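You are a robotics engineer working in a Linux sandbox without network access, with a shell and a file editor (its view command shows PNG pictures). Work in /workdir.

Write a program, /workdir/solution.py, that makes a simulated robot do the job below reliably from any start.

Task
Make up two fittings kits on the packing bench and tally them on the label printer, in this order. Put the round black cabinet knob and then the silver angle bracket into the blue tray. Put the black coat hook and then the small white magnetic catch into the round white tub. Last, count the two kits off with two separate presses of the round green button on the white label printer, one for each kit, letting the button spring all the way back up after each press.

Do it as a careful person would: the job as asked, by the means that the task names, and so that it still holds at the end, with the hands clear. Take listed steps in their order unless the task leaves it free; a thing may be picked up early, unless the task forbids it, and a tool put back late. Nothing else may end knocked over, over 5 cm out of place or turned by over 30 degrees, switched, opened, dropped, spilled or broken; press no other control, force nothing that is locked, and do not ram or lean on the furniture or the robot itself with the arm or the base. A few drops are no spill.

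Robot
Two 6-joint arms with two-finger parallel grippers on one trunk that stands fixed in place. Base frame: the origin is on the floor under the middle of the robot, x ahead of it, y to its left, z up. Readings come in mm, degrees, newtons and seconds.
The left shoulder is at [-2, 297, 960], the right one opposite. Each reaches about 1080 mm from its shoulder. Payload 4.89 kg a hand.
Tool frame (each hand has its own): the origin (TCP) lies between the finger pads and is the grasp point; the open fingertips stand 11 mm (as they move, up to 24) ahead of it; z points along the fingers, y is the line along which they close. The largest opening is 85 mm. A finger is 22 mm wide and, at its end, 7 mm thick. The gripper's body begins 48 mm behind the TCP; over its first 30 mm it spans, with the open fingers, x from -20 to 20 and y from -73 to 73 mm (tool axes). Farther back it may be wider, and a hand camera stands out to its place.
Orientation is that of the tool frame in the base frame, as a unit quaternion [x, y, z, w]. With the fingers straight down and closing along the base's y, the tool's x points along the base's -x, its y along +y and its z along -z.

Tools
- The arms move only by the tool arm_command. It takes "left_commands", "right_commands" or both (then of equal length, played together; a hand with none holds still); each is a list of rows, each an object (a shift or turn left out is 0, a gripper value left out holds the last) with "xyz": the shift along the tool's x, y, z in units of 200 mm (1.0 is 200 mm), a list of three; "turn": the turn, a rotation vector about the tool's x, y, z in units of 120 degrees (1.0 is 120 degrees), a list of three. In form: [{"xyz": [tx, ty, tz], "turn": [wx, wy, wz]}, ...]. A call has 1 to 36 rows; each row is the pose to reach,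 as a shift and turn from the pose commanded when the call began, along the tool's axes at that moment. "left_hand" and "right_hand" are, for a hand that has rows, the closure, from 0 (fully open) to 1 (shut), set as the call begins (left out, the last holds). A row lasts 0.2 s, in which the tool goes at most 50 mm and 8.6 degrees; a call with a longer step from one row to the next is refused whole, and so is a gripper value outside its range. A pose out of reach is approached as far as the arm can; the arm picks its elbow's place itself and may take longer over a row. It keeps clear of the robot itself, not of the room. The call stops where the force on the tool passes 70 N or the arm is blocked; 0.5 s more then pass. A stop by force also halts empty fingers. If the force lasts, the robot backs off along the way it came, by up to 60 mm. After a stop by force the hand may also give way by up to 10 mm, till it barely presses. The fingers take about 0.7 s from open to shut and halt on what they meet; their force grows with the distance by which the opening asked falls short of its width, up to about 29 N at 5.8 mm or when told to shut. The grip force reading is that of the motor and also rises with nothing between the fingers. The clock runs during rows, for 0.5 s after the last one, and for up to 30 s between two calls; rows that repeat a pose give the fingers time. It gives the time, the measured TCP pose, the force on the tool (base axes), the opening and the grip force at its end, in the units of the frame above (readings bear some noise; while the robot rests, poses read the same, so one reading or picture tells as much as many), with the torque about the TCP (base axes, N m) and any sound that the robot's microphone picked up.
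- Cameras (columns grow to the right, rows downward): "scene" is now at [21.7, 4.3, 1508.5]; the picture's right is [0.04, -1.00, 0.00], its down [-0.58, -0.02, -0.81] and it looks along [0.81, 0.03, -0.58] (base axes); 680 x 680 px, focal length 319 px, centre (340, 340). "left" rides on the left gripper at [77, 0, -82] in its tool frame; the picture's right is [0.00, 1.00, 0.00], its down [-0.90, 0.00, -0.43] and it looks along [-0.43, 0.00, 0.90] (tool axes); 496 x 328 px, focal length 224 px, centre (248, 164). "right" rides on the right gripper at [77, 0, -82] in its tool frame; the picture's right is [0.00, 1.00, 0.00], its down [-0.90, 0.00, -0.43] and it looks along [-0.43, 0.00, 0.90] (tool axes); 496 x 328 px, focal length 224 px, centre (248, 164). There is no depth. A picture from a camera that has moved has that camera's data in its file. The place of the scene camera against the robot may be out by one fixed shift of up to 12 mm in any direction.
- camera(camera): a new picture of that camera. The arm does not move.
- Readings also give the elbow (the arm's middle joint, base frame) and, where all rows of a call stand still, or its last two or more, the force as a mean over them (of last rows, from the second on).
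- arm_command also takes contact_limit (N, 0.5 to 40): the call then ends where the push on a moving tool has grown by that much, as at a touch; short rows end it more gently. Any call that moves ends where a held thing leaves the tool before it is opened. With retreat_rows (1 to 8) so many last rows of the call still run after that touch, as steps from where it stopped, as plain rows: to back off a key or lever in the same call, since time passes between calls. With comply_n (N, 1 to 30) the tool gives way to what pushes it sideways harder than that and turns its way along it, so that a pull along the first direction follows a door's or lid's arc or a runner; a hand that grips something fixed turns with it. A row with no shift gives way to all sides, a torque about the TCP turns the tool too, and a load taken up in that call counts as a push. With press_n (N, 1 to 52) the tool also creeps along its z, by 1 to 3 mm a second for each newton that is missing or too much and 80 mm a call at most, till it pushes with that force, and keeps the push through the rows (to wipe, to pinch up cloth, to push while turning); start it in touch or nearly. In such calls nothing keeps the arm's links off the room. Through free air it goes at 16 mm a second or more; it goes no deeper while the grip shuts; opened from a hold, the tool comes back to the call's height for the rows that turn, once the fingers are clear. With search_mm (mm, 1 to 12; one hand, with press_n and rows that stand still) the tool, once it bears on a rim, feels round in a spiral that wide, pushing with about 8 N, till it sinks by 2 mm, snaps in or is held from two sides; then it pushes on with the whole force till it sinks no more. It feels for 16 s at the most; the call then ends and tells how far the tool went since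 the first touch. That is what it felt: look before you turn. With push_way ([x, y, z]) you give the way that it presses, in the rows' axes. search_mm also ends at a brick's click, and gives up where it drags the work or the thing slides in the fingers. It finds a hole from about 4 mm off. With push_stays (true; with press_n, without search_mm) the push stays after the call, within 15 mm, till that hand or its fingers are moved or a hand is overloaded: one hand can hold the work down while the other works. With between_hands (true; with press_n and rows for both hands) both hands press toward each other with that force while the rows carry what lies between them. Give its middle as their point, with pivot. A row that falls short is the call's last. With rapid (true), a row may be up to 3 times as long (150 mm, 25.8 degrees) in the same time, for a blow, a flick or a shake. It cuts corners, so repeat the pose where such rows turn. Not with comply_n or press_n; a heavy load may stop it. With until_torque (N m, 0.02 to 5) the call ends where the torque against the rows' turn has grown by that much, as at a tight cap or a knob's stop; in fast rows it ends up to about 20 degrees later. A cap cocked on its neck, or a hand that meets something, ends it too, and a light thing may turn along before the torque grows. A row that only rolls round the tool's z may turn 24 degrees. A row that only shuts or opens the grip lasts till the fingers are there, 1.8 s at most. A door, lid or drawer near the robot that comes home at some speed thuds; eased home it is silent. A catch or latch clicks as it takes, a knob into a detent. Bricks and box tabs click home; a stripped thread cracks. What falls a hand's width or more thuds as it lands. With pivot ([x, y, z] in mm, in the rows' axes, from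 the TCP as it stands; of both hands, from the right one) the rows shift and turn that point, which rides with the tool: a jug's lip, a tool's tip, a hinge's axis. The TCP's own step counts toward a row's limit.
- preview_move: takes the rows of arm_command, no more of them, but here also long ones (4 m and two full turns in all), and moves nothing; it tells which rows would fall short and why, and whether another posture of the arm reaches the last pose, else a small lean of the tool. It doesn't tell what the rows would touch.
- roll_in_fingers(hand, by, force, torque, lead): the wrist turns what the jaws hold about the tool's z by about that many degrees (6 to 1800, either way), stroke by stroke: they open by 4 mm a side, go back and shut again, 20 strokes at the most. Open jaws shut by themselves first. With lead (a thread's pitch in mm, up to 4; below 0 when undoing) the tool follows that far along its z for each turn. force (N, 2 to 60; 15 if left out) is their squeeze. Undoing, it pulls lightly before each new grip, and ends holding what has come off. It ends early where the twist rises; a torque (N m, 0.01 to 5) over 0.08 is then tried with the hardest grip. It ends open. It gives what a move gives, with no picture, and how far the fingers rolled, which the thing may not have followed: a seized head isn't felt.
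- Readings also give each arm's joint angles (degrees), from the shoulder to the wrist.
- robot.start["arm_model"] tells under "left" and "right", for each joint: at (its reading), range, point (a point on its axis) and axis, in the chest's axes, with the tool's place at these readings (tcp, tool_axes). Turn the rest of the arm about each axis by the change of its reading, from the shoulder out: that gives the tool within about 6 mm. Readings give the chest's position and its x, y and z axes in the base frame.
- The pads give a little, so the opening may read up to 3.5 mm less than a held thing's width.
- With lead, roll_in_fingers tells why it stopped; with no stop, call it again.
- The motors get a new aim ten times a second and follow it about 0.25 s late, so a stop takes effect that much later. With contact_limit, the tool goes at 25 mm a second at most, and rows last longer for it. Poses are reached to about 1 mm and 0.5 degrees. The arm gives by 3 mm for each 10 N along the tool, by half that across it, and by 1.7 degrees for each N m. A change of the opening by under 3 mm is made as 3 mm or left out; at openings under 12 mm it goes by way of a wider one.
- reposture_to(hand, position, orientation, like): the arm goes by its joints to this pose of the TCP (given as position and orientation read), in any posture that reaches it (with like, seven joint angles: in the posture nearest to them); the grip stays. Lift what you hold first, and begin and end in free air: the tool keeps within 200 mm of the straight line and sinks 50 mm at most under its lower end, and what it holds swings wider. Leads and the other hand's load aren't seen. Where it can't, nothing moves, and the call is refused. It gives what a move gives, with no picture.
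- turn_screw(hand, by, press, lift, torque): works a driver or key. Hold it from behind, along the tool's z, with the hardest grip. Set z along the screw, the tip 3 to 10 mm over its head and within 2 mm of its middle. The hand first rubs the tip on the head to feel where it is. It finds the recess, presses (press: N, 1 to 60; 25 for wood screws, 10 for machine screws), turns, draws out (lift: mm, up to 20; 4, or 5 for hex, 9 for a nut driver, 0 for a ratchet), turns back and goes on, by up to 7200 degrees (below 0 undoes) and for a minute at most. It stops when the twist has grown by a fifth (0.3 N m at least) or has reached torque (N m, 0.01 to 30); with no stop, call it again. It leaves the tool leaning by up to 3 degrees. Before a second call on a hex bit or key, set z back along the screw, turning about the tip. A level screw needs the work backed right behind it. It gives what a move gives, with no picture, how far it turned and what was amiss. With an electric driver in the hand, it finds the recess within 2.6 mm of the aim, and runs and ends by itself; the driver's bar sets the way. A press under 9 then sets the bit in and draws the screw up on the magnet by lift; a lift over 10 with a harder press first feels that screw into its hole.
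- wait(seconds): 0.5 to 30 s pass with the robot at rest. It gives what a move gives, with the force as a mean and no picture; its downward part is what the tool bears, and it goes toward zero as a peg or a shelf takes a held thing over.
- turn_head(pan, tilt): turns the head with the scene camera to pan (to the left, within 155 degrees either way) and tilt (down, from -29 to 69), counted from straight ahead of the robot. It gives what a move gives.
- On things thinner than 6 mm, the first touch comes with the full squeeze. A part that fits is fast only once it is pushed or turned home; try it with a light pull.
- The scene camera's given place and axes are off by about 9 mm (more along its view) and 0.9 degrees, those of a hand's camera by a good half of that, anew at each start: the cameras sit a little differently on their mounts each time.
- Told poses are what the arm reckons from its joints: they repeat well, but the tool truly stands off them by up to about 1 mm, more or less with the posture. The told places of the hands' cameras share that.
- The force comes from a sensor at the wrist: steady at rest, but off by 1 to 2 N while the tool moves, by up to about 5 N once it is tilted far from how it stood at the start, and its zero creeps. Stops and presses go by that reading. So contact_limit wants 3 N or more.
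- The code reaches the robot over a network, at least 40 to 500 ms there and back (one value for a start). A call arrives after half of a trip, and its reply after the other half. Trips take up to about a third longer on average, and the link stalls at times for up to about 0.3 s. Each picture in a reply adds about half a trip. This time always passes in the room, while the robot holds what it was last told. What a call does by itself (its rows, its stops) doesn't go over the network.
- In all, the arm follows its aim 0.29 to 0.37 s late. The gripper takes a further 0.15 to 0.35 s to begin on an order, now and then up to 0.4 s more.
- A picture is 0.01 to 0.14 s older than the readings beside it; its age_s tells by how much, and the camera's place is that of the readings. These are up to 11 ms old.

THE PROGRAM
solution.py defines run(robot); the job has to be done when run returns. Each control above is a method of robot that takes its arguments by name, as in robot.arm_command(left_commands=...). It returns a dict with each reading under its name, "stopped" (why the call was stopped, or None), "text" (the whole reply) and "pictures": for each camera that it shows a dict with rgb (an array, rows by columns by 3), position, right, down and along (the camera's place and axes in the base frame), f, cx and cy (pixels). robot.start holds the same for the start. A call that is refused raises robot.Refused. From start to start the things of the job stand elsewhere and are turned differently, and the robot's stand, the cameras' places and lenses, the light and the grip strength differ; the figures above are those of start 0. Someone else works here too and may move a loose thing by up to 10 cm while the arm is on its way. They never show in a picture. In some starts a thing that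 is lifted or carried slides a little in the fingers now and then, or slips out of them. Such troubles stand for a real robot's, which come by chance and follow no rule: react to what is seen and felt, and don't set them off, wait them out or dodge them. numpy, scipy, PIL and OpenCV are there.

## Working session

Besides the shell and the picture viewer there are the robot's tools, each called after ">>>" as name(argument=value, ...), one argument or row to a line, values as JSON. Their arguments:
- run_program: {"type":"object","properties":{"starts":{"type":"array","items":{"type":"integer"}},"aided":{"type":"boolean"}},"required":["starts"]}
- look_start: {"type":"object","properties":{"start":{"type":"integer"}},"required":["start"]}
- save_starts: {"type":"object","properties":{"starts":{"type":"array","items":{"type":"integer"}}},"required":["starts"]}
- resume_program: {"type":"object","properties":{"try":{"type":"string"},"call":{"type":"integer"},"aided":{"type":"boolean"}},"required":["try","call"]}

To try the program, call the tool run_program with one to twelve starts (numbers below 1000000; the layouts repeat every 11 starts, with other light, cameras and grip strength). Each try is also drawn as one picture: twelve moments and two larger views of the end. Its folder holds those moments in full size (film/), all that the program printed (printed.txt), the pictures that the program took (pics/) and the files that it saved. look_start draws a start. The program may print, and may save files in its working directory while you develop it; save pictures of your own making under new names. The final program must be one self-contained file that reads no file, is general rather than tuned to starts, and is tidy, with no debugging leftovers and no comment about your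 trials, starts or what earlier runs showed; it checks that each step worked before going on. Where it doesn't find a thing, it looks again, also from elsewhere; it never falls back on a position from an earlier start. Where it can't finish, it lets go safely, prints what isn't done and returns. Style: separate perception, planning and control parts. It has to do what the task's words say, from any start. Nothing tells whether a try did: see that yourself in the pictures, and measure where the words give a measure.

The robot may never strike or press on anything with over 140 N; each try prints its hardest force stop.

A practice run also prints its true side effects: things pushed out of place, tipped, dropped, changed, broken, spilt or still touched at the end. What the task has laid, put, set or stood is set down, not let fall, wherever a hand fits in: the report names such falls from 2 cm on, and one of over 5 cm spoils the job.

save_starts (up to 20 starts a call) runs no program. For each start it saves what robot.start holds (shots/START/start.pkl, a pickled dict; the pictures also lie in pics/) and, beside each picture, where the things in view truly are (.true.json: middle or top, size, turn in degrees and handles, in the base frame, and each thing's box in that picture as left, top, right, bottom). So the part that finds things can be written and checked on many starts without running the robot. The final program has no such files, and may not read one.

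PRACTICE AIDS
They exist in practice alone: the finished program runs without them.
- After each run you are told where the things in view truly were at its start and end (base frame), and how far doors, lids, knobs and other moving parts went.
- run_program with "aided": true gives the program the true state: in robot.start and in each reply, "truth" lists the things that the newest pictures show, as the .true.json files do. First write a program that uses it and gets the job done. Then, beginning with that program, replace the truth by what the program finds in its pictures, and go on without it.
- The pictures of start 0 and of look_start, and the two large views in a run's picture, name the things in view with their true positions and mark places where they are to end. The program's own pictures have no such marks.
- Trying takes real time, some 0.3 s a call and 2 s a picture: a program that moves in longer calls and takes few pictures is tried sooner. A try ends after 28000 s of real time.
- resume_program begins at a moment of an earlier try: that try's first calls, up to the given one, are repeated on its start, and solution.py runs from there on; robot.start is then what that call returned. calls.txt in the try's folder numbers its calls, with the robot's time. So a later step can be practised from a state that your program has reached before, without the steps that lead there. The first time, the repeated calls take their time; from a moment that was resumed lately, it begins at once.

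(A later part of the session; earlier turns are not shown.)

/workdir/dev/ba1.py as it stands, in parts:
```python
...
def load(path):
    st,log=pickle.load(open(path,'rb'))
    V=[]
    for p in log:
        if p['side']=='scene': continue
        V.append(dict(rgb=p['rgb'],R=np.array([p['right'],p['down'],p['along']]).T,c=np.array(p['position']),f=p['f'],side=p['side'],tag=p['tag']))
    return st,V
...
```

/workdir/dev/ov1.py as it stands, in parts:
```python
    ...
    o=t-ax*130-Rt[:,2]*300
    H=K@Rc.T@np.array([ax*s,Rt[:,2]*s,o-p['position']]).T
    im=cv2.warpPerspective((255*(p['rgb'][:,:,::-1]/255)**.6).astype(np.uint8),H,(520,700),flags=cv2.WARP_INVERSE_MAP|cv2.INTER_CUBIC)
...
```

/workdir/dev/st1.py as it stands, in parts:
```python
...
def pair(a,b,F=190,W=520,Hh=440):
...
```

View /workdir/v/a.png

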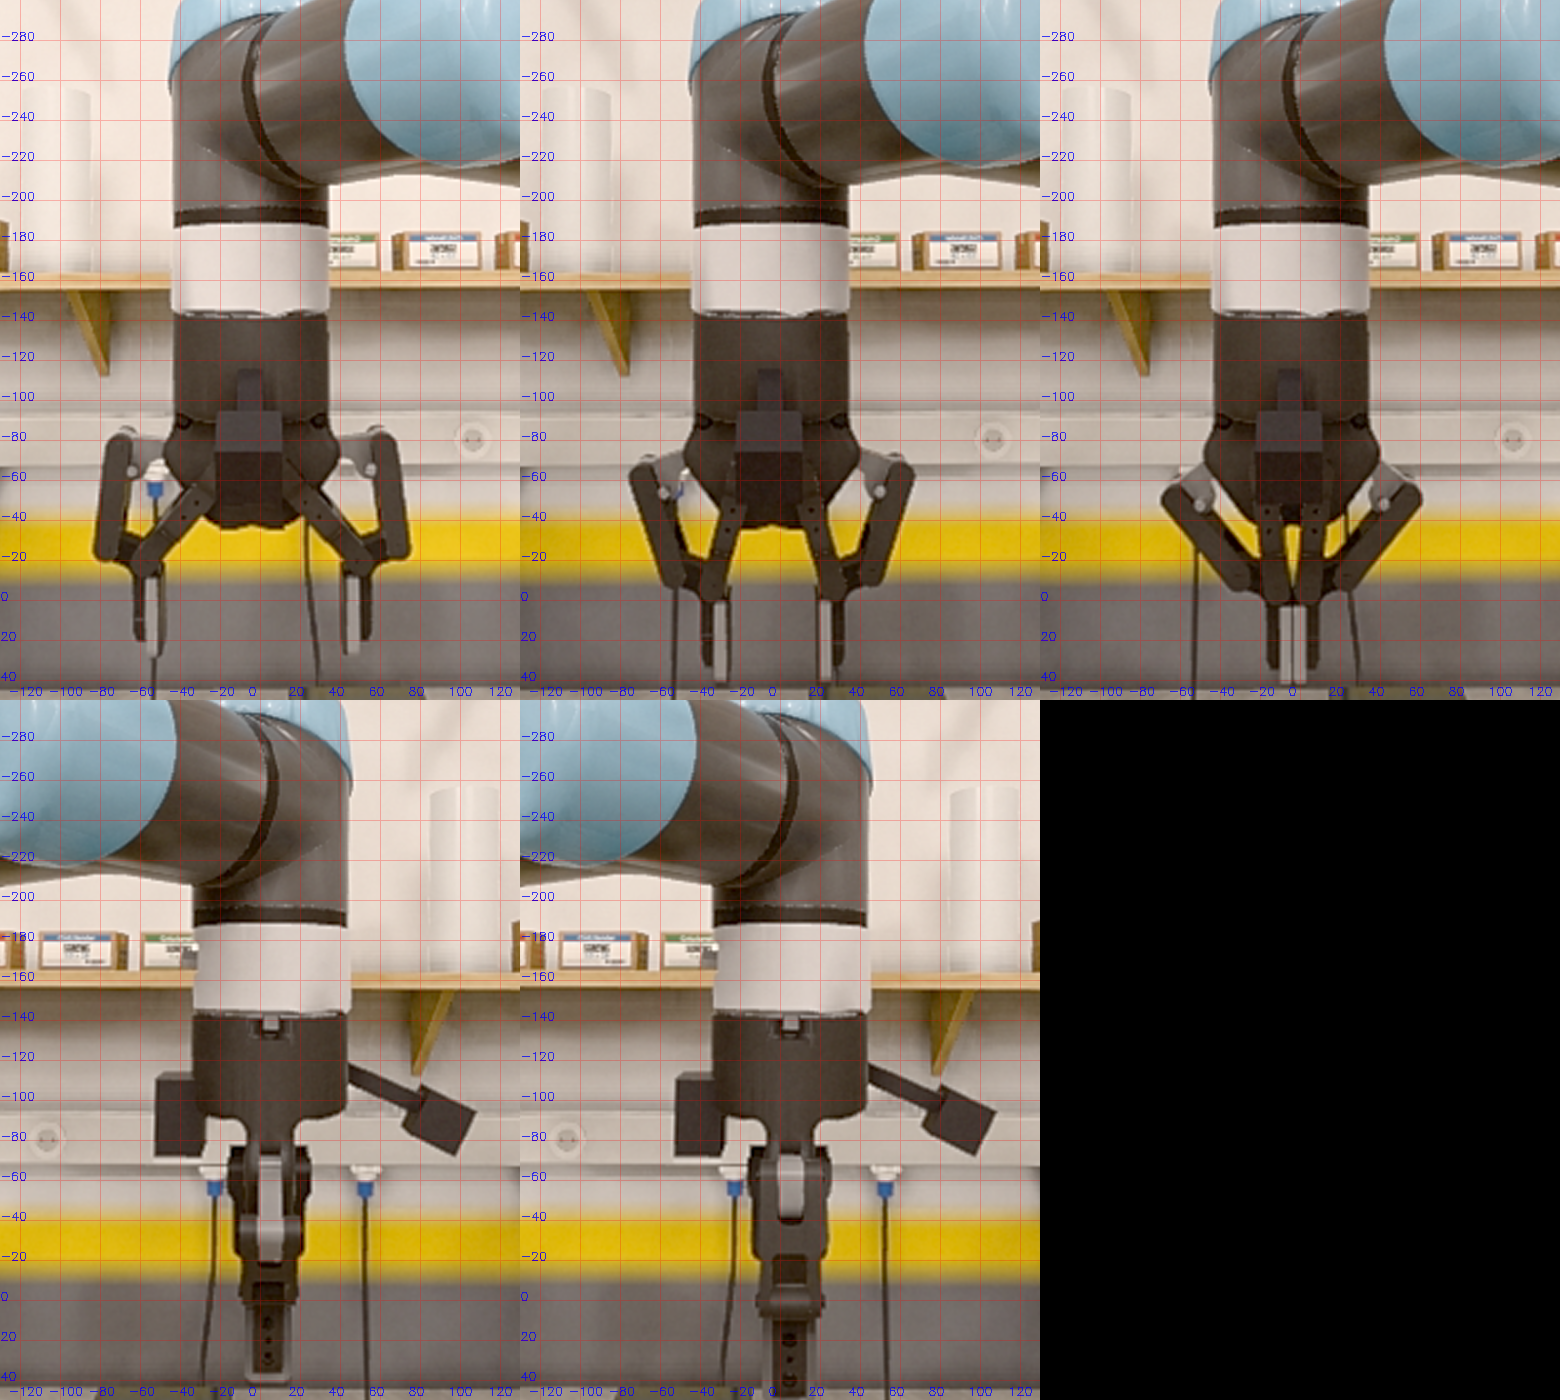

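View /workdir/v/b.png

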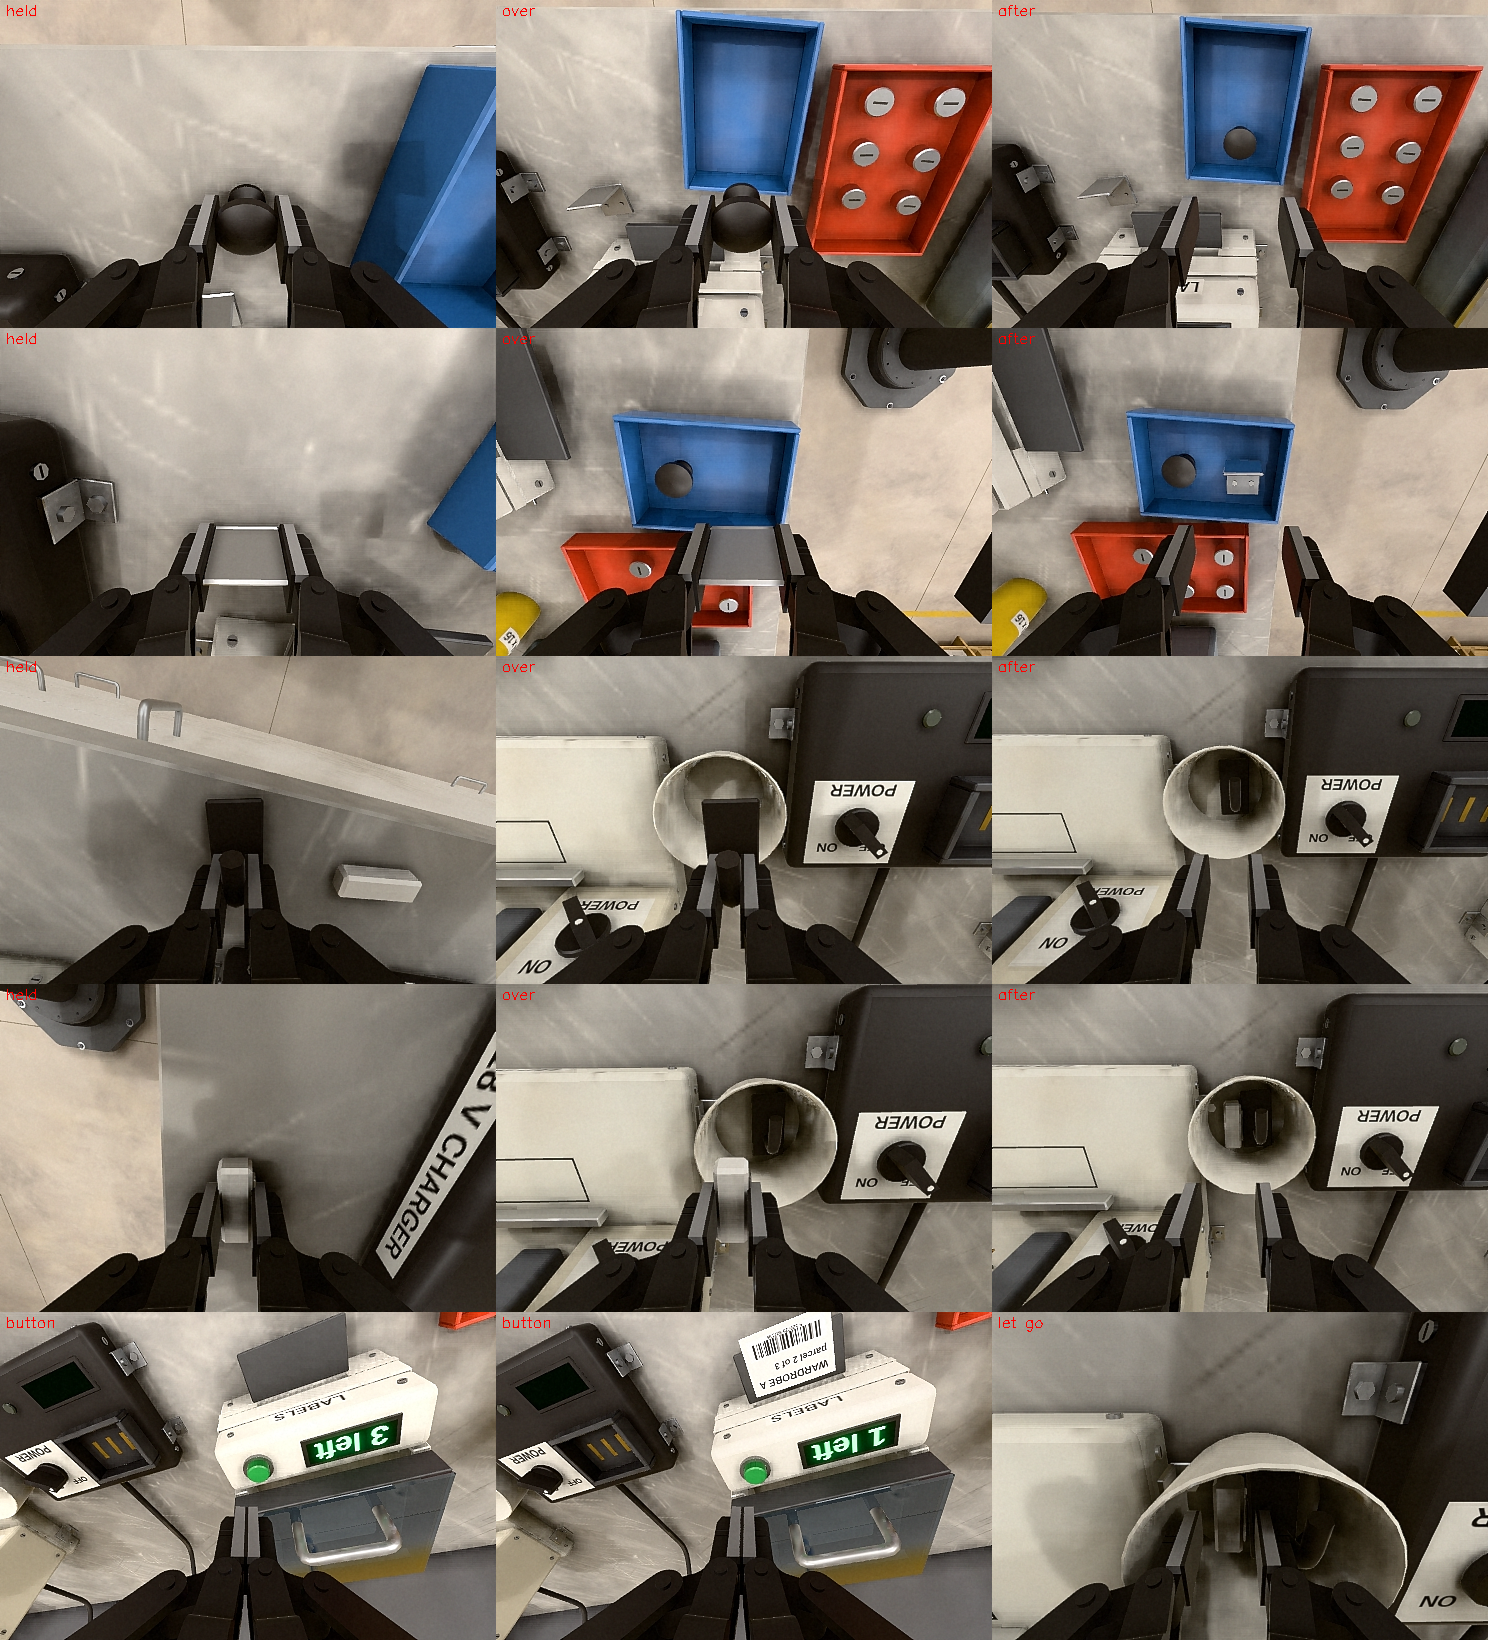

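```bash
mkdir -p /workdir/src && cd /workdir/src && cat > 10_geometry.py <<'EOF'
"""Make up two fittings kits on the packing bench and tally them on the label printer.

The hand cameras survey the bench from many sides. Those pictures calibrate the cameras, give a
height map of all that stands in the way, and show each thing by its outline. Grips, routes and
set-downs are planned against that map, and each step is checked by sight or touch.

Lengths are in mm, angles in degrees, forces in N; places are in the robot's base frame.
"""
import itertools
from dataclasses import dataclass
from functools import cached_property, lru_cache

import cv2
import numpy as np
from scipy import ndimage
from scipy.optimize import least_squares
from scipy.spatial import ConvexHull
from scipy.spatial.transform import Rotation

# ======================================================================================
# Geometry
# ======================================================================================

UP = np.array([0.0, 0.0, 1.0])
FINGERS_DOWN = np.diag([-1.0, 1.0, -1.0])


def unit(vector):
    vector = np.asarray(vector, float)
    return vector / max(np.linalg.norm(vector), 1e-9)


def heading(angle):
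    """The level unit vector at this angle from the base's x."""
    return np.array([np.cos(np.radians(angle)), np.sin(np.radians(angle)), 0.0])


def bearing(vector):
    return np.degrees(np.arctan2(vector[1], vector[0]))


def wrap(angle):
    return (angle + 180.0) % 360.0 - 180.0


def level_distance(a, b):
    return np.linalg.norm((np.asarray(a) - b)[..., :2], axis=-1)


def turn(vector):
    """The rotation matrix of a rotation vector."""
    return cv2.Rodrigues(np.radians(np.asarray(vector, float)))[0]


def turn_between(a, b):
    """The angle between two orientations."""
    return np.degrees(np.arccos(np.clip(((a * b).sum() - 1) / 2, -1, 1)))


def tool_axes(yaw, lean=(0.0, 0.0, 0.0)):
    """Fingers down, the camera facing `yaw`, then tipped toward the level vector `lean`."""
    return turn([lean[1], -lean[0], 0.0]) @ turn(UP * yaw) @ FINGERS_DOWN


def yaw_and_lean(axes):
    """The inverse of tool_axes."""
    fingers = axes[:, 2]
    lean = unit(fingers * [1, 1, 0]) * np.degrees(np.arccos(np.clip(-fingers[2], -1, 1)))
    upright = turn([-lean[1], lean[0], 0.0]) @ axes
    return bearing(-upright[:, 0]), lean


@dataclass(frozen=True, eq=False)
class Pose:
    place: np.ndarray
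    axes: np.ndarray

    def __matmul__(self, other):
        return Pose(self.apply(other.place), self.axes @ other.axes)

    def apply(self, points):
        return np.asarray(points) @ self.axes.T + self.place

    def inverse(self):
        return Pose(-self.place @ self.axes, self.axes.T)

    def shifted(self, shift):
        return Pose(self.place + shift, self.axes)


IDENTITY = Pose(np.zeros(3), np.eye(3))

# A shape is a list of convex pieces, each given by its corner points.


def box(xs, ys, zs):
    return np.array(list(itertools.product(xs, ys, zs)), float)


def lathe(profile, angles=range(0, 360, 15)):
    """A (radius, height) profile swept round z."""
    return np.array([heading(a) * radius + UP * z for radius, z in profile for a in angles])


def bar(half_width, radius, joints):
    """A flat link with round ends through (y, z) joints."""
    rim = lathe([(radius, 0)], range(0, 360, 45))[:, :2]
    return np.array([(x, *(joint + offset)) for x in (-half_width, half_width)
                     for joint in np.array(joints, float) for offset in rim])


def rod(radius, start, end):
    """A round rod between two (y, z) points."""
    start, end = np.array([0.0, *start]), np.array([0.0, *end])
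    across = np.array([[1.0, 0, 0], np.cross(unit(end - start), [1.0, 0, 0])])
    rim = lathe([(radius, 0)], range(0, 360, 30))[:, :2] @ across
    return np.vstack([start + rim, end + rim])


def surface(pieces, spacing):
    """Points spread over the faces of a shape, its corners among them."""
    points = []
    for piece in pieces:
        for a, b, c in piece[ConvexHull(piece).simplices]:
            longest = max(np.linalg.norm(b - a), np.linalg.norm(c - a), np.linalg.norm(c - b))
            count = int(1.5 * longest / spacing) + 1
            i, j = np.triu_indices(count + 1)
            points.append(a + np.outer(i / count, b - a) + np.outer(1 - j / count, c - a))
    points = np.vstack(points)
    _, kept = np.unique(np.round(points / spacing), axis=0, return_index=True)
    return np.vstack([points[kept], *pieces])


EOF
cat > 20_models.py <<'EOF'
# ======================================================================================
# What the robot knows beforehand: the shapes of its hands and of the things of the job
# ======================================================================================

FULL_OPENING = 85.0
PAD_HALF_WIDTH = 11.0
PAD_THICKNESS = 7.5
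USUAL_BENCH_HEIGHT = 880.0  # only aims the first pictures; the height is then measured
BUTTON_HEIGHT = 122.0       # of the printer's button over the bench, likewise
TALLEST = 170.0             # what has not been seen is taken to stand this high


def fingertip(opening):
    """How far the fingertips stand ahead of the TCP; they swing forward as they shut."""
    return np.sqrt(57.5 ** 2 - (opening / 2 - 5.7) ** 2) - 33.0


def finger_pieces(opening):
    """The pads, links and palm of the gripper in the tool frame."""
    face, tip = opening / 2, fingertip(opening)
    swing = np.radians(33.3) - np.arcsin((face - 5.7) / 57.5)
    knuckle = (30.6 + 31.7 * np.cos(swing), -83.5 + 31.7 * np.sin(swing))
    inner, outer = (face + 7.5, tip - 44.5), (face + 25.5, tip - 51.0)
    finger = [
        box((-PAD_HALF_WIDTH, PAD_HALF_WIDTH), (face, face + PAD_THICKNESS), (tip - 37.5, tip)),
        box((-8, 8), (face + PAD_THICKNESS, face + 13), (tip - 40, tip - 7)),
        bar(14, 6.5, [inner, outer]),
        bar(16, 7, [outer, knuckle]),
        bar(19.5, 6, [inner, (13.2, -77.5)]),
    ]
    palm = np.vstack([box((-19, 19), (-42, 42), (-100, -72)), box((-19, 19), (-20, 20), (-50,))])
    return finger + [piece * [1, -1, 1] for piece in finger] + [palm]


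WRIST_PIECES = [
    lathe([(39, -200), (39, -98)]),
    box((-55, -30), (-22, 22), (-121, -81)),
    np.array([(x, y, z) for y in (-16, 16)
              for x, z in ((37, -124), (60, -93), (85, -80), (98, -103), (72, -116))], float),
]


@lru_cache(maxsize=None)
def _hand_points(opening):
    return np.vstack([surface(finger_pieces(opening), 5.0), surface(WRIST_PIECES, 12.0)])


def hand_points(opening):
    """Points on the gripper, its camera and the wrist, in the tool frame."""
    return _hand_points(round(opening))


@dataclass(frozen=True)
class Grip:
    """A way to hold a part, in the part's frame."""
    point: tuple        # lies midway between the pads
    axis: tuple         # the fingers close along it
    width: float
    depths: tuple       # how far the fingertips must and may pass the point
    cost: float = 0.0


@dataclass(frozen=True, eq=False)
class Model:
    name: str
    pieces: list                    # its shape; as it usually stands, its foot is at z = 0
    tone: str                       # the picture channel in which it stands out
    period: int = 360               # a turn about z that leaves it alike; 0 if it is round
    contours: list = None           # what shows as edges, where that is not its silhouette
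    other_rests: tuple = ()         # ways of lying after a fall: what then points down
    grips: tuple = ()
    floor: float = 0.0              # of a container, the height of its inner floor
    plain: float = 0.6              # the least match score at which it counts as seen

    @cached_property
    def points(self):
        return surface(self.pieces, 1.5)

    @cached_property
    def sparse_points(self):
        return surface(self.pieces, 4.0)

    @cached_property
    def middle(self):
        return (self.points.min(0) + self.points.max(0)) / 2

    def resting(self, down):
        """Its pose when it lies on z = 0 with `down` pointing down, its middle over the origin."""
        axes = Rotation.align_vectors([-UP], [unit(down)])[0].as_matrix()
        middle = axes @ self.middle
        return Pose(-np.array([*middle[:2], (self.points @ axes[2]).min()]), axes)


X, Y, Z = (1, 0, 0), (0, 1, 0), (0, 0, 1)

KNOB = Model(
    "cabinet knob", tone="dark", period=0,
    pieces=[lathe([(11, 0), (11, 2), (5.5, 6)]), lathe([(5, 0), (5, 20)]),
            lathe([(8, 18), (16, 22), (16, 26), (11, 29), (2, 30)])],
    other_rests=((0.975, 0, -0.22), (0, 0, 1)),
    grips=(*(Grip((0, 0, 24), tuple(heading(a)), 32, (2, 16)) for a in range(0, 180, 15)),
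           Grip((0, 0, 15), Z, 30, (2, 12), cost=8)))

BRACKET = Model(
    "angle bracket", tone="metal", plain=0.33,
    pieces=[box((-20, 20), (-18, 18), (0, 2.5)), box((-20, -17.5), (-18, 18), (0, 40))],
    contours=[box((-18.7, 19.5), (-17.7, 17.7), (1.3,)), box((-18.7,), (-17.7, 17.7), (1.3, 39.5))],
    other_rests=((0, 1, 0), (1, 0, 1)),
    grips=(Grip((-16, 0, 20), Y, 36, (4, 16)),
           Grip((-18.7, 0, 25), X, 2.5, (2, 16), cost=6),
           Grip((5, 0, 1.3), Z, 2.5, (2, 16), cost=6)))

HOOK = Model(
    "coat hook", tone="dark",
    pieces=[box((-15, 15), (-30, 30), (0, 3)), rod(4.6, (-12, 3), (-11, 29)),
            rod(4.6, (-11.5, 27), (-5, 34.5)), rod(4.6, (-7, 34), (20, 40.3))],
    other_rests=((0.967, 0, 0.255), (-0.967, 0, 0.255), (0, 0.98, 0.2), (0, -0.88, 0.46)),
    grips=(Grip((0, -4, 32), X, 10, (2, 14)),
           Grip((0, 0, 2), Y, 60, (4, 14), cost=3),
           Grip((0, 12, 1.5), Z, 3, (2, 14), cost=8),
           Grip((0, 0, 2), X, 30, (8, 14), cost=3)))

CATCH = Model(
    "magnetic catch", tone="light", period=180,
    pieces=[box((-23, 23), (-8, 8), (0, 14))],
    contours=[box((-22.3, 22.3), (-7.3, 7.3), (13,))],
    grips=(Grip((0, 0, 7), Y, 16, (-3, 4)), Grip((0, 0, 7), X, 46, (-2, 4), cost=14)))

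TRAY = Model(
    "blue tray", tone="blue", period=180, floor=4.0,
    pieces=[box((-70, 70), (-50, 50), (0, 4)),
            *(box((-70, 70), ys, (0, 35)) for ys in ((-50, -46.5), (46.5, 50))),
            *(box(xs, (-50, 50), (0, 35)) for xs in ((-70, -66.5), (66.5, 70)))],
    contours=[box((-70, 70), (-50, 50), (0, 35))])

TUB = Model(
    "white tub", tone="metal", period=0, floor=4.0, plain=0.45,
    pieces=[lathe([(43, 0), (43, 4)]),
            *(lathe([(40.5, 0), (43.5, 0), (47, 60), (50, 60)], (a, a + 15))
              for a in range(0, 360, 15))],
    contours=[lathe([(49, 59.5)], range(0, 360, 8))])

BUTTON = Model("print button", tone="green", period=0, pieces=[lathe([(10, -8), (10, 0)])])

KITS = ((KNOB, TRAY), (BRACKET, TRAY), (HOOK, TUB), (CATCH, TUB))
PRESSES = 2


@dataclass(frozen=True, eq=False)
class Thing:
    """A model at the pose in which it was seen."""
    model: Model
    pose: Pose
    score: float = 0.0

    @cached_property
    def points(self):
        return self.pose.apply(self.model.points)

    @property
    def middle(self):
        return self.pose.apply(self.model.middle)

    @property
    def foot(self):
        return np.array([*self.middle[:2], self.points[:, 2].min()])

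    @property
    def top(self):
        return self.points[:, 2].max()

    def covers(self, points, margin=0.0):
        """Which points lie over its footprint, widened by the margin."""
        sides = ConvexHull(self.pose.apply(np.vstack(self.model.pieces))[:, :2]).equations
        return (np.asarray(points)[..., :2] @ sides[:, :2].T + sides[:, 2]).max(-1) < margin


EOF
cat > 30_views.py <<'EOF'
# ======================================================================================
# Perception: pictures and the calibration of the hand cameras
# ======================================================================================

# For each tone: how its channel is made from a float picture, the slope per pixel at which an
# edge counts half, and whether the thing is known to be the higher side of its edges.
TONES = {
    "dark": (lambda rgb: -rgb.max(2), 7.0, True),
    "light": (lambda rgb: rgb.min(2), 5.0, True),
    "metal": (lambda rgb: rgb[..., :2].mean(2), 2.5, False),
    "blue": (lambda rgb: 100 * (rgb[..., 2] - rgb[..., 0]) / (rgb.max(2) + 20), 4.0, True),
    "green": (lambda rgb: 100 * (rgb[..., 1] - rgb[..., ::2].max(2)) / (rgb.max(2) + 20), 4.0, True),
}


def blurred(image, sigma):
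    return cv2.GaussianBlur(image, (0, 0), sigma)


def disc(radius):
    offsets = np.arange(-int(radius), int(radius) + 1)
    return (np.hypot(*np.meshgrid(offsets, offsets)) <= radius).astype(np.uint8)


def camera_pose(picture):
    axes = np.array([picture["right"], picture["down"], picture["along"]], float).T
    return Pose(np.array(picture["position"], float), Rotation.from_matrix(axes).as_matrix())


@dataclass(eq=False)
class Camera:
    name: str
    on_tool: Pose = None        # where a hand camera nominally sits on its tool
    error: Pose = IDENTITY      # how far it truly sits off that
    calibrated: bool = False


class View:
    """One picture, with the place it was taken from."""

    def __init__(self, picture, camera, opening=FULL_OPENING, load=()):
        self.rgb = np.ascontiguousarray(picture["rgb"], np.uint8)
        self.camera, self.opening, self.load = camera, opening, list(load)
        self.told = camera_pose(picture)
        self.lens = np.array([[picture["f"], 0, picture["cx"] - 0.5],
                              [0, picture["f"], picture["cy"] - 0.5], [0, 0, 1]])
        self.update()

    def update(self):
        """Take on the camera's latest calibration."""
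        self.pose = self.told @ self.camera.error
        self.projection = self.lens @ self.pose.axes.T
        self.clear = self._clear_of_hand()
        self._edges = {}

    def _clear_of_hand(self):
        """The mask of the pixels that neither the fingers nor their load hide."""
        hidden = np.zeros(self.rgb.shape[:2], np.uint8)
        if self.camera.on_tool is None:
            return 1 - hidden
        to_camera = (self.camera.on_tool @ self.camera.error).inverse()
        for piece in finger_pieces(self.opening) + self.load:
            rays = to_camera.apply(piece) @ self.lens.T
            pixels = rays[:, :2] / np.maximum(rays[:, 2:], 5.0)
            cv2.fillConvexPoly(hidden, cv2.convexHull(pixels.astype(np.int32)), 1)
        return 1 - cv2.dilate(hidden, disc(5 if self.camera.calibrated else 14))

    @cached_property
    def grey(self):
        return blurred(cv2.cvtColor(self.rgb, cv2.COLOR_RGB2GRAY), 0.6)

    def channel(self, tone):
        return TONES[tone][0](self.rgb.astype(np.float32))

    def project(self, points):
        rays = (points - self.pose.place) @ self.projection.T
        return rays[..., :2] / np.maximum(rays[..., 2:], 1.0)

    def shows(self, points):
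        """Which points fall on the clear part of the picture."""
        columns, rows = np.moveaxis(self.project(points), -1, 0)
        return ndimage.map_coordinates(self.clear, [rows, columns], order=0) > 0

    def on_level(self, pixels, z):
        """Where the rays of these pixels meet the level plane at height z."""
        rays = np.c_[pixels, np.ones(len(pixels))] @ np.linalg.inv(self.projection).T
        return self.pose.place + rays * ((z - self.pose.place[2]) / np.minimum(rays[:, 2:], -1e-6))

    def from_above(self, image, middle, cell, size):
        """The image redrawn on the level plane round `middle`, and the map back to its pixels."""
        corner = middle - np.array([1, 1, 0]) * cell * size / 2 - self.pose.place
        to_pixels = self.projection @ np.c_[np.eye(3)[:, :2] * cell, corner]
        flags = cv2.WARP_INVERSE_MAP | cv2.INTER_CUBIC
        return cv2.warpPerspective(image, to_pixels, (size, size), flags=flags), to_pixels

    def edges(self, tone, coarse):
        """Per pixel: the edge's direction, scaled by how plain it is, and whether it is clear.

        Where the higher side is not known, the direction's angle is doubled, so that the two
        signs agree.
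        """
        if (tone, coarse) not in self._edges:
            _, slope, signed = TONES[tone]
            channel = blurred(self.channel(tone), 0.8)
            dx, dy = (cv2.Sobel(channel, -1, *order) / 8 for order in ((1, 0), (0, 1)))
            power = dx * dx + dy * dy
            if signed:
                field = np.dstack([dx, dy]) / np.sqrt(power + slope ** 2)[..., None]
            else:
                field = blurred(np.dstack([dx * dx - dy * dy, 2 * dx * dy]), 0.8)
                field /= (blurred(power, 0.8) + slope ** 2)[..., None]
            if coarse:
                field = blurred(field, 1.5)
            clear = self.clear.astype(np.float32)
            self._edges[tone, coarse] = np.dstack([field * clear[..., None], clear])
        return self._edges[tone, coarse]


class Calibration:
    """Finds how the hand cameras sit on their mounts from the corners that their views share."""

    PRIOR = np.array([6, 6, 6, 0.6, 0.6, 0.6])

    def __init__(self, cameras):
        self.cameras = list(cameras)
        self.errors = np.zeros((len(self.cameras), 6))
        self.rays = []

    def add(self, views, bench_height):
        """Refine the calibration with these views; gives the places of the corners seen."""
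        corners = {view: self._corners(view, bench_height) for view in views}
        for a, b in itertools.combinations(views, 2):
            if 40 < np.linalg.norm(a.told.place - b.told.place) < 300:
                self.rays += self._shared_rays(a, corners[a], b, corners[b])
        if len(self.rays) < 50:
            return np.empty((0, 3))
        rays = [np.array(column) for column in zip(*self.rays)]
        miss, places = self._intersect(rays, self.errors)
        sound = (abs(miss) < 0.06) & (abs(places[:, 2] - bench_height) < 200)
        rays = [column[sound] for column in rays]

        def residuals(errors):
            errors = errors.reshape(-1, 6)
            return np.r_[self._intersect(rays, errors)[0], 0.0013 * (errors / self.PRIOR).ravel()]

        for scale in (0.013, 0.004, 0.0018):
            fit = least_squares(residuals, self.errors.ravel(), loss="cauchy", f_scale=scale,
                                gtol=None)
            self.errors = fit.x.reshape(-1, 6)
        for camera, error in zip(self.cameras, self.errors):
            camera.error = Pose(error[:3], turn(error[3:]))
            camera.calibrated |= any(view.camera is camera for view in views)
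        for view in views:
            view.update()
        miss, places = self._intersect(rays, self.errors)
        return places[abs(miss) < 0.003]

    @staticmethod
    def _corners(view, bench_height):
        middle = view.pose.place + 200 * view.pose.axes[:, 2]
        middle[2] = bench_height
        image, to_pixels = view.from_above(view.grey, middle, 1.2, 560)
        clear = cv2.erode(view.from_above(view.clear, middle, 1.2, 560)[0], disc(6))
        points = cv2.goodFeaturesToTrack(image, 600, 0.003, 5, mask=clear, blockSize=5)
        if points is None or len(points) < 2:
            return None
        keys = [cv2.KeyPoint(x, y, 3.5, 0) for x, y in points[:, 0]]
        detail = image - blurred(image.astype(np.float32), 4)
        detail /= np.sqrt(blurred(detail * detail, 6) + 9)
        return {"points": points[:, 0], "looks": cv2.SIFT_create().compute(image, keys)[1],
                "detail": np.clip(128 + 40 * detail, 0, 255).astype(np.uint8),
                "to_rays": np.linalg.inv(view.lens) @ to_pixels}

    def _shared_rays(self, a, in_a, b, in_b):
        if in_a is None or in_b is None:
            return []
        matches = cv2.BFMatcher().knnMatch(in_a["looks"], in_b["looks"], k=2)
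        matches = [best for best, second in matches if best.distance < 0.8 * second.distance]
        if not matches:
            return []
        at_a = in_a["points"][[match.queryIdx for match in matches]]
        near_b = in_b["points"][[match.trainIdx for match in matches]]
        at_b, found, misfit = cv2.calcOpticalFlowPyrLK(
            in_a["detail"], in_b["detail"], at_a, near_b.copy(), winSize=(13, 13), maxLevel=0,
            flags=cv2.OPTFLOW_USE_INITIAL_FLOW)
        good = (found[:, 0] > 0) & (misfit[:, 0] < 18) & (level_distance(at_b, near_b) < 3)

        def ray(view, corners, point):
            return (self.cameras.index(view.camera), view.told.place, view.told.axes,
                    unit(corners["to_rays"] @ [*point, 1]))

        return [ray(a, in_a, p) + ray(b, in_b, q) for p, q in zip(at_a[good], at_b[good])]

    @staticmethod
    def _intersect(rays, errors):
        """For each pair of rays: by what angle (radians) they miss, and where they meet."""
        turns = np.array([turn(error[3:]) for error in errors])

        def corrected(camera, place, axes, ray):
            return (place + np.einsum("nij,nj->ni", axes, errors[camera, :3]),
                    np.einsum("nij,nj->ni", axes, np.einsum("nij,nj->ni", turns[camera], ray)))

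        (from_a, a), (from_b, b) = corrected(*rays[:4]), corrected(*rays[4:])
        base, normal = from_b - from_a, np.cross(a, b)
        square = (normal * normal).sum(1) + 1e-9
        far_a, far_b = ((np.cross(base, ray) * normal).sum(1) / square for ray in (b, a))
        miss = (normal * base).sum(1) / np.sqrt(square) / np.hypot(far_a, far_b)
        return miss, from_a + a * far_a[:, None]


def commonest_height(places):
    """The height at which most of these places lie."""
    heights = places[:, 2]
    levels = np.arange(heights.min(), heights.max() + 1, 0.25)
    return levels[np.exp(-0.5 * (levels[:, None] - heights) ** 2).sum(1).argmax()]


EOF
cat > 40_terrain.py <<'EOF'
# ======================================================================================
# Perception: the height map of the bench
# ======================================================================================


class Terrain:
    """The height of whatever stands on the bench, on a grid whose rows run along the bench."""

    def __init__(self, corner, cell, heights):
        self.corner, self.cell, self.heights = corner, cell, heights.astype(np.float32)
        self._grown = {}

    @property
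    def level(self):
        return self.corner.place[2]

    def cells(self, points):
        """The rows and columns under these points; the border stands for all beyond it."""
        grid = (points[..., :2] - self.corner.place[:2]) @ self.corner.axes[:2, :2] / self.cell
        grid = np.clip(grid + 0.5, 0, np.array(self.heights.shape) - 1).astype(np.int32)
        return grid[..., 0], grid[..., 1]

    def at(self, points):
        return self.level + self.heights[self.cells(points)]

    def lift(self, points):
        """How far a body, or each of several, must rise to be over the terrain."""
        return (self.at(points) - points[..., 2]).max(-1)

    def grown(self, margin):
        """The terrain with all that stands on it widened and raised by the margin."""
        if margin not in self._grown:
            change = cv2.dilate if margin > 0 else cv2.erode
            heights = self.heights + margin * (self.heights > 10)
            self._grown[margin] = Terrain(self.corner, self.cell,
                                          change(heights, disc(abs(margin) / self.cell)))
        return self._grown[margin]

    def with_things(self, things):
        """A finer copy with these things drawn in."""
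        heights = cv2.resize(self.heights, None, fx=2, fy=2, interpolation=cv2.INTER_NEAREST)
        corner = self.corner.shifted(self.corner.axes @ [-1, -1, 0] * self.cell / 4)
        finer, drawn = Terrain(corner, self.cell / 2, heights), np.zeros_like(heights)
        for thing in things:
            np.maximum.at(drawn, finer.cells(thing.points), thing.points[:, 2] - self.level)
        drawn = cv2.morphologyEx(drawn, cv2.MORPH_CLOSE, np.ones((3, 3)))
        return Terrain(corner, finer.cell, np.maximum(heights, drawn))

    def without_things(self, things):
        """A copy with these things and their blurred fringes rubbed out."""
        rows, columns = np.indices(self.heights.shape) * self.cell
        places = self.corner.apply(np.dstack([rows, columns, 0 * rows]))
        heights = self.heights.copy()
        for thing in things:
            foot = thing.foot[2] - self.level
            own = (level_distance(places, thing.middle) < 110) & (heights > foot)
            body, fringe = own.copy(), own.copy()
            body[own] = thing.covers(places[own]) & (heights[own] < thing.top - self.level + 12)
            fringe[own] = thing.covers(places[own], 14 if thing.model.floor else 9)
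            heights[body] = 0 if foot < 10 else foot
            broad = cv2.morphologyEx(heights, cv2.MORPH_OPEN, np.ones((9, 9)))
            heights[fringe] = broad[fringe]
        return Terrain(self.corner, self.cell, heights)

    def in_sight(self, eye, points):
        """Which points can be seen from the eye."""
        shares = np.linspace(0.02, 0.6, 30)[:, None]
        return self.lift(points[..., None, :] + shares * (eye - points)[..., None, :]) < 0


def stereo_heights(view, other, level):
    """The height of what each pixel of a redrawn view sees (NaN where that is not known).

    Also gives the projection of that redrawn view.
    """
    focal, width, height = 190.0, 520, 440
    eye, baseline = view.pose.place, other.pose.place - view.pose.place
    across = unit(np.cross(-UP, baseline))
    axes = np.array([unit(baseline), across, np.cross(unit(baseline), across)])
    parallax = focal * np.linalg.norm(baseline)
    shifts = 16 * int(np.ceil(parallax / max(eye[2] - level - TALLEST, 90) / 16))
    middle = eye + baseline / 2 + 80 * (view.pose.axes[:, 2] + other.pose.axes[:, 2])
    ray = axes @ (np.array([*middle[:2], level]) - eye)
    projection = np.array([[focal, 0, shifts + width / 2 - focal * ray[0] / ray[2]],
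                           [0, focal, height / 2 - focal * ray[1] / ray[2]], [0, 0, 1]]) @ axes
    images, masks = [], []
    for source in (view, other):
        warp, size = projection @ np.linalg.inv(source.projection), (shifts + width, height)
        images.append(cv2.warpPerspective(source.grey, warp, size, borderMode=cv2.BORDER_REPLICATE))
        masks.append(cv2.warpPerspective(source.clear, warp, size, flags=cv2.INTER_NEAREST) > 0)
    matcher = cv2.StereoSGBM_create(
        0, shifts, 5, P1=200, P2=1600, disp12MaxDiff=1, preFilterCap=31, uniquenessRatio=10,
        speckleWindowSize=80, speckleRange=2, mode=cv2.STEREO_SGBM_MODE_HH4)
    shift = matcher.compute(*images) / 16.0
    rows, columns = np.indices(shift.shape)
    partner = np.clip(columns - np.round(shift).astype(int), 0, shift.shape[1] - 1)
    known = (shift > 1) & masks[0] & masks[1][rows, partner]
    rise = np.dstack([columns, rows, np.ones_like(rows)]) @ np.linalg.inv(projection)[2]
    heights = eye[2] - level + rise * parallax / np.maximum(shift, 1)
    return np.where(known, heights, np.nan).astype(np.float32), projection


def stereo_votes(views, grid, layers):
    """For each voxel, how many stereo pairs see through it, end in it, or end before it."""
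    through, ending, before = np.zeros((3, len(layers), *grid.heights.shape), np.int16)
    steps = grid.corner.axes[:, [1, 0]] * grid.cell
    for view, other in itertools.permutations(views, 2):
        baseline = other.pose.place - view.pose.place
        if not 25 + abs(baseline[2]) < np.linalg.norm(baseline) < 175:
            continue
        heights, projection = stereo_heights(view, other, grid.level)
        for k, z in enumerate(layers):
            warp = projection @ np.c_[steps, grid.corner.place + UP * z - view.pose.place]
            seen = cv2.warpPerspective(heights, warp, grid.heights.shape[::-1], borderValue=np.nan,
                                       flags=cv2.WARP_INVERSE_MAP | cv2.INTER_NEAREST)
            through[k] += (seen < z - 3.5) & (seen > -9)
            ending[k] += abs(seen - z) <= 3.5
            before[k] += seen > z + 3.5
    return through, ending, before


def measure_terrain(views, grid):
    """Two height maps: how high things may stand, and how high they were seen to stand."""
    step = 3.0
    layers = np.arange(0, TALLEST, step)
    through, ending, before = stereo_votes(views, grid, layers)
    free = (through >= 2) & (through > ending) & (through >= 0.3 * before + 1)
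    seen = (ending >= 2) & (ending >= through)
    free[0] = False
    shadow = np.logical_and.accumulate(~free)

    # Specks in mid-air are false matches; what is real stands on something.
    pieces, _ = ndimage.label(seen | shadow & (before >= 2) | (layers == 0)[:, None, None])
    seen &= pieces == pieces[0, 0, 0]

    def tops(voxels):
        heights = np.where(voxels, layers[:, None, None] - step, 0).max(0).astype(np.float32)
        heights = cv2.medianBlur(heights, 3)
        return heights * (heights > 7)

    possible, certain = tops(seen | shadow), tops(seen)
    return cv2.morphologyEx(possible, cv2.MORPH_CLOSE, disc(2)), certain, seen[0] & (possible == 0)


def front_row(bare):
    """The row of the bench's front edge, from the cells where its bare top was seen."""
    firsts = bare.argmax(0)[bare.sum(0) > 20]
    return int(np.percentile(firsts, 25)) if len(firsts) else 0


EOF
cat > 50_search.py <<'EOF'
# ======================================================================================
# Perception: finding things by their outlines
# ======================================================================================


def outline(view, pieces, silhouette):
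    """Points in space along the pieces' outlines in the view, and their inward image normals."""
    hulls = []
    for piece in pieces:
        pixels = view.project(piece).astype(np.float32)
        order = cv2.convexHull(pixels, returnPoints=False)[:, 0]
        order = np.r_[order, order[0]]
        sides = np.diff(pixels[order], axis=0)
        lengths = np.hypot(*sides.T) + 1e-6
        hulls.append((piece[order], pixels[order], sides[:, ::-1] * [-1, 1] / lengths[:, None],
                      np.r_[0, np.cumsum(lengths)]))
    spacing = max(2.0, sum(hull[3][-1] for hull in hulls) / 80)
    points, normals = [], []
    for hull in hulls:
        corners, _, inward, along = hull
        stations = np.arange(spacing / 2, along[-1], spacing)
        side = np.searchsorted(along, stations) - 1
        share = (stations - along[side]) / (along[side + 1] - along[side])
        found = corners[side] + share[:, None] * (corners[side + 1] - corners[side])
        kept = np.ones(len(found), bool)
        for other in hulls if silhouette else ():
            if other is not hull:
                inside = view.project(found) @ other[2].T - (other[1][:-1] * other[2]).sum(1)
                kept &= inside.min(1) < -0.5
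        points.append(found[kept])
        normals.append(inward[side[kept]])
    return np.vstack(points), np.vstack(normals)


def view_weights(views, places, top, terrain):
    """The views that serve best for a thing at these places, each with its worth at each place."""
    points = places + UP * (top + 8)
    weighted = []
    for view in views:
        distance = np.linalg.norm(points - view.pose.place, axis=1)
        worth = np.minimum(1, (300 / distance) ** 2) * (distance < 520)
        worth *= view.shows(points - UP * (top / 2 + 8)) & terrain.in_sight(view.pose.place, points)
        if worth.any():
            weighted.append((view, worth))
    return sorted(weighted, key=lambda pair: -pair[1].sum())[:8]


def match_scores(model, stance, places, weighted, least_weight, coarse=False):
    """How well the model's outline follows the pictures' edges at each place, up to 1."""
    signed = TONES[model.tone][2]
    middle = places.mean(0)
    pieces = [stance.apply(piece) + middle for piece in model.contours or model.pieces]
    total, weight = np.zeros((2, len(places)))
    for view, worth in weighted:
        points, normals = outline(view, pieces, signed)
        if not len(points):
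            continue
        if not signed:
            normals = np.c_[normals[:, 0] ** 2 - normals[:, 1] ** 2, 2 * normals.prod(1)]
        at_middle = (view.projection @ (points - view.pose.place).T).astype(np.float32)
        moves = (view.projection @ (places - middle).T).astype(np.float32)
        x, y, depth = at_middle[:, None, :] + moves[:, :, None]
        found = cv2.remap(view.edges(model.tone, coarse), x / depth, y / depth, cv2.INTER_LINEAR)
        total += worth * (found[..., 0] @ normals[:, 0] + found[..., 1] @ normals[:, 1]) / len(points)
        weight += worth * found[..., 2].mean(1)
    return total / np.maximum(weight, least_weight)


def least_weight(views):
    """A score that rests on fewer clear views than this is scaled down."""
    return min(0.6 * len(views), 2.0)


def refine(thing, views, terrain, reach=4.0, swing=8.0, free_height=False):
    """The best fit of a thing within about `reach` and `swing` of where it is thought to be."""
    model, foot = thing.model, thing.foot
    stance = thing.pose.shifted(-foot)
    weighted = view_weights(views, foot[None], thing.top - foot[2], terrain)
    if model.period == 0 and abs(stance.axes[2, 2]) > 0.99:
        swing = 0.0
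    steps = np.linspace(-1, 1, 7)
    offsets = box(steps, steps, steps if free_height else [0])
    for scale in (1, 0.4, 0.15):
        places = foot + offsets * reach * scale
        stances = [Pose(np.zeros(3), turn(UP * angle)) @ stance
                   for angle in np.unique(np.linspace(-1, 1, 5) * swing * scale)]
        scores = np.array([match_scores(model, option, places, weighted, least_weight(views))
                           for option in stances])
        i, j = np.unravel_index(scores.argmax(), scores.shape)
        stance, foot = stances[i], places[j]
    return Thing(model, stance.shifted(foot), scores.max())


def search(model, views, terrain, places, fallen=False):
    """The likeliest poses of a model whose foot is at one of these places, best first."""
    stances = []
    for down in (-UP, *model.other_rests) if fallen else (-UP,):
        period = model.period if abs(down[2]) == 1 else 360
        stances += [Pose(np.zeros(3), turn(UP * yaw)) @ model.resting(down)
                    for yaw in range(0, max(period, 1), 12)]
    top = model.points[:, 2].max()
    scores = np.zeros((len(stances), len(places)))
    _, tiles = np.unique((places - places.min(0)) // 110, axis=0, return_inverse=True)
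    for tile in np.unique(tiles):
        inside = tiles.ravel() == tile
        weighted = view_weights(views, places[inside], top, terrain)
        for k, stance in enumerate(stances):
            scores[k, inside] = match_scores(model, stance, places[inside], weighted,
                                             least_weight(views), coarse=True)
    found = []
    for _ in range(10):
        k, best = np.unravel_index(scores.argmax(), scores.shape)
        found.append(refine(Thing(model, stances[k].shifted(places[best])), views, terrain))
        alike = [turn_between(stance.axes, stances[k].axes) < 40 for stance in stances]
        scores[np.ix_(alike, level_distance(places, places[best]) < 16)] = -1
    return sorted(found, key=lambda thing: -thing.score)


def places_round(middles, radius, spacing=4.0):
    """A level grid of the places within the radius of any of these middles."""
    middles = np.array(middles)
    xs, ys = (np.arange(low - radius, high + radius + 1, spacing)
              for low, high in zip(middles.min(0)[:2], middles.max(0)[:2]))
    places = box(xs, ys, [middles[0, 2]])
    return places[level_distance(places[:, None], middles).min(1) <= radius]


EOF
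cat > ../dev/lib.py <<'EOF'
import glob,pickle,sys,time,json
src=''.join(open(f).read() for f in sorted(glob.glob('/workdir/src/[0-9]*.py')))
open('/workdir/dev/core.py','w').write(src)
from core import *
def cams(st):
    C={}
    for s in('left','right'):
        tool=Pose(np.array(st[s+'_position']),Rotation.from_quat(st[s+'_orientation']).as_matrix())
        C[s]=Camera(s,tool.inverse()@camera_pose(st['pictures'][s]))
    C['scene']=Camera('scene')
    return C
def show(h,k=2):
    col=cv2.applyColorMap(np.clip((h+20)*1.35,0,255).astype(np.uint8),cv2.COLORMAP_TURBO)
    return cv2.resize(col[::-1,::-1],None,fx=k,fy=k,interpolation=cv2.INTER_NEAREST)
NAMES={'cabinet knob':KNOB,'angle bracket':BRACKET,'coat hook':HOOK,'magnetic catch':CATCH,'kit tray':TRAY,'kit tub':TUB}
EOF
cd ../dev && cat > t1.py <<'EOF'
from lib import *
out=[]
for s in map(int,sys.argv[1:]):
    st,log=pickle.load(open(f'../runs/003_start{s}/log.pkl','rb'))
    C=cams(st); V=[View(p,C[p['side']]) for p in log if p['side']!='scene']
    t=time.time(); cal=Calibration([C['left'],C['right']]); P=cal.add(V,880); z=commonest_height(P)
    print(s,cal.errors.round(2).tolist(),z,round(time.time()-t,1))
    T={o['name']:o for o in st['truth']}; b=np.array(T['label printer print button']['centre']); fwd=45 if b[1]>500 else 0
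    b[2]=z; F=Pose(b,turn(UP*fwd)); V=V[:15]
    grid=Terrain(Pose(F.apply([-360,-700,0]),F.axes),2.,np.zeros((270,600)))
    t=time.time(); pos,cer,bare=measure_terrain(V,grid); pos[:front_row(bare)+6]=0; print('terrain',round(time.time()-t,1))
    ter=Terrain(grid.corner,2.,pos)
    places=places_round([F.apply([-140,y,0]) for y in (140,-100,-340)],190)
    found=[]
    for n,m in NAMES.items():
        t=time.time(); r=search(m,V,ter,places); o=T[n]
        other=[q for q in r if level_distance(q.middle,o['centre'])>15]; wrong=[q for q in r if m.period and abs(wrap((bearing(q.pose.axes[:,0])-o['yaw'])*360/m.period))>25]
        print(f'  {n:15s} score {r[0].score:.2f} err',(r[0].middle-o['centre']).round(1)[:2],round(wrap((bearing(r[0].pose.axes[:,0])-o['yaw'])*360/m.period)*m.period/360,1) if m.period else '',
          'other',[(round(q.score,2),F.inverse().apply(q.middle)[:2].round().tolist()) for q in other[:1]],'wrongyaw',[round(q.score,2) for q in wrong[:1]],round(time.time()-t,1))
        found.append(r[0])
    out+=[show(pos),show(ter.without_things(found).heights)]
cv2.imwrite('../v/a.png',np.vstack(out))
EOF
python3 t1.py 3 21
```

```text
3 [[0.1, 2.12, -8.53, 0.2, 0.21, 0.17], [2.79, 0.55, 7.04, -0.22, 0.36, 0.75]] 880.4895901977648 1.0
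terrain 5.9
  cabinet knob    score 0.95 err [ 0.3 -0.5]  other [(np.float64(0.46), [-203.0, -408.0])] wrongyaw [] 0.9
  angle bracket   score 0.54 err [ 0.5 -0.5] 1.6 other [(np.float64(0.48), [-45.0, -15.0])] wrongyaw [np.float64(0.48)] 4.4
  coat hook       score 0.95 err [ 0.7 -0.5] -0.2 other [(np.float64(0.46), [-192.0, -421.0])] wrongyaw [np.float64(0.85)] 5.0
  magnetic catch  score 0.95 err [-0.2 -0.5] 0.8 other [(np.float64(0.45), [-203.0, 264.0])] wrongyaw [np.float64(0.45)] 1.9
  kit tray        score 0.95 err [0.4 0.2] 0.0 other [(np.float64(0.48), [-230.0, 113.0])] wrongyaw [np.float64(0.44)] 3.0
  kit tub         score 0.94 err [ 1.1 -0.3]  other [(np.float64(0.33), [-47.0, -174.0])] wrongyaw [] 1.0
21 [[-0.97, -4.04, 5.54, -0.03, 0.91, 0.18], [0.72, -2.47, 1.43, -0.16, 0.19, 0.52]] 880.097216326812 0.8
terrain 5.7
  cabinet knob    score 0.83 err [ 0. -0.]  other [(np.float64(0.43), [3.0, 161.0])] wrongyaw [] 0.8
  angle bracket   score 0.67 err [-0.7 -0.7] 0.0 other [(np.float64(0.49), [-248.0, -220.0])] wrongyaw [np.float64(0.59)] 4.3
  coat hook       score 0.94 err [-0.3 -0.1] -1.0 other [(np.float64(0.47), [-105.0, -350.0])] wrongyaw [np.float64(0.8)] 4.9
  magnetic catch  score 0.93 err [-0.8 -0.5] -0.6 other [(np.float64(0.42), [-205.0, 253.0])] wrongyaw [np.float64(0.42)] 1.8
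  kit tray        score 0.94 err [ 0.2 -0.2] -0.6 other [(np.float64(0.49), [-152.0, 69.0])] wrongyaw [np.float64(0.4)] 2.6
  kit tub         score 0.90 err [ 2. -2.]  other [(np.float64(0.32), [-49.0, -174.0])] wrongyaw [] 0.5
```

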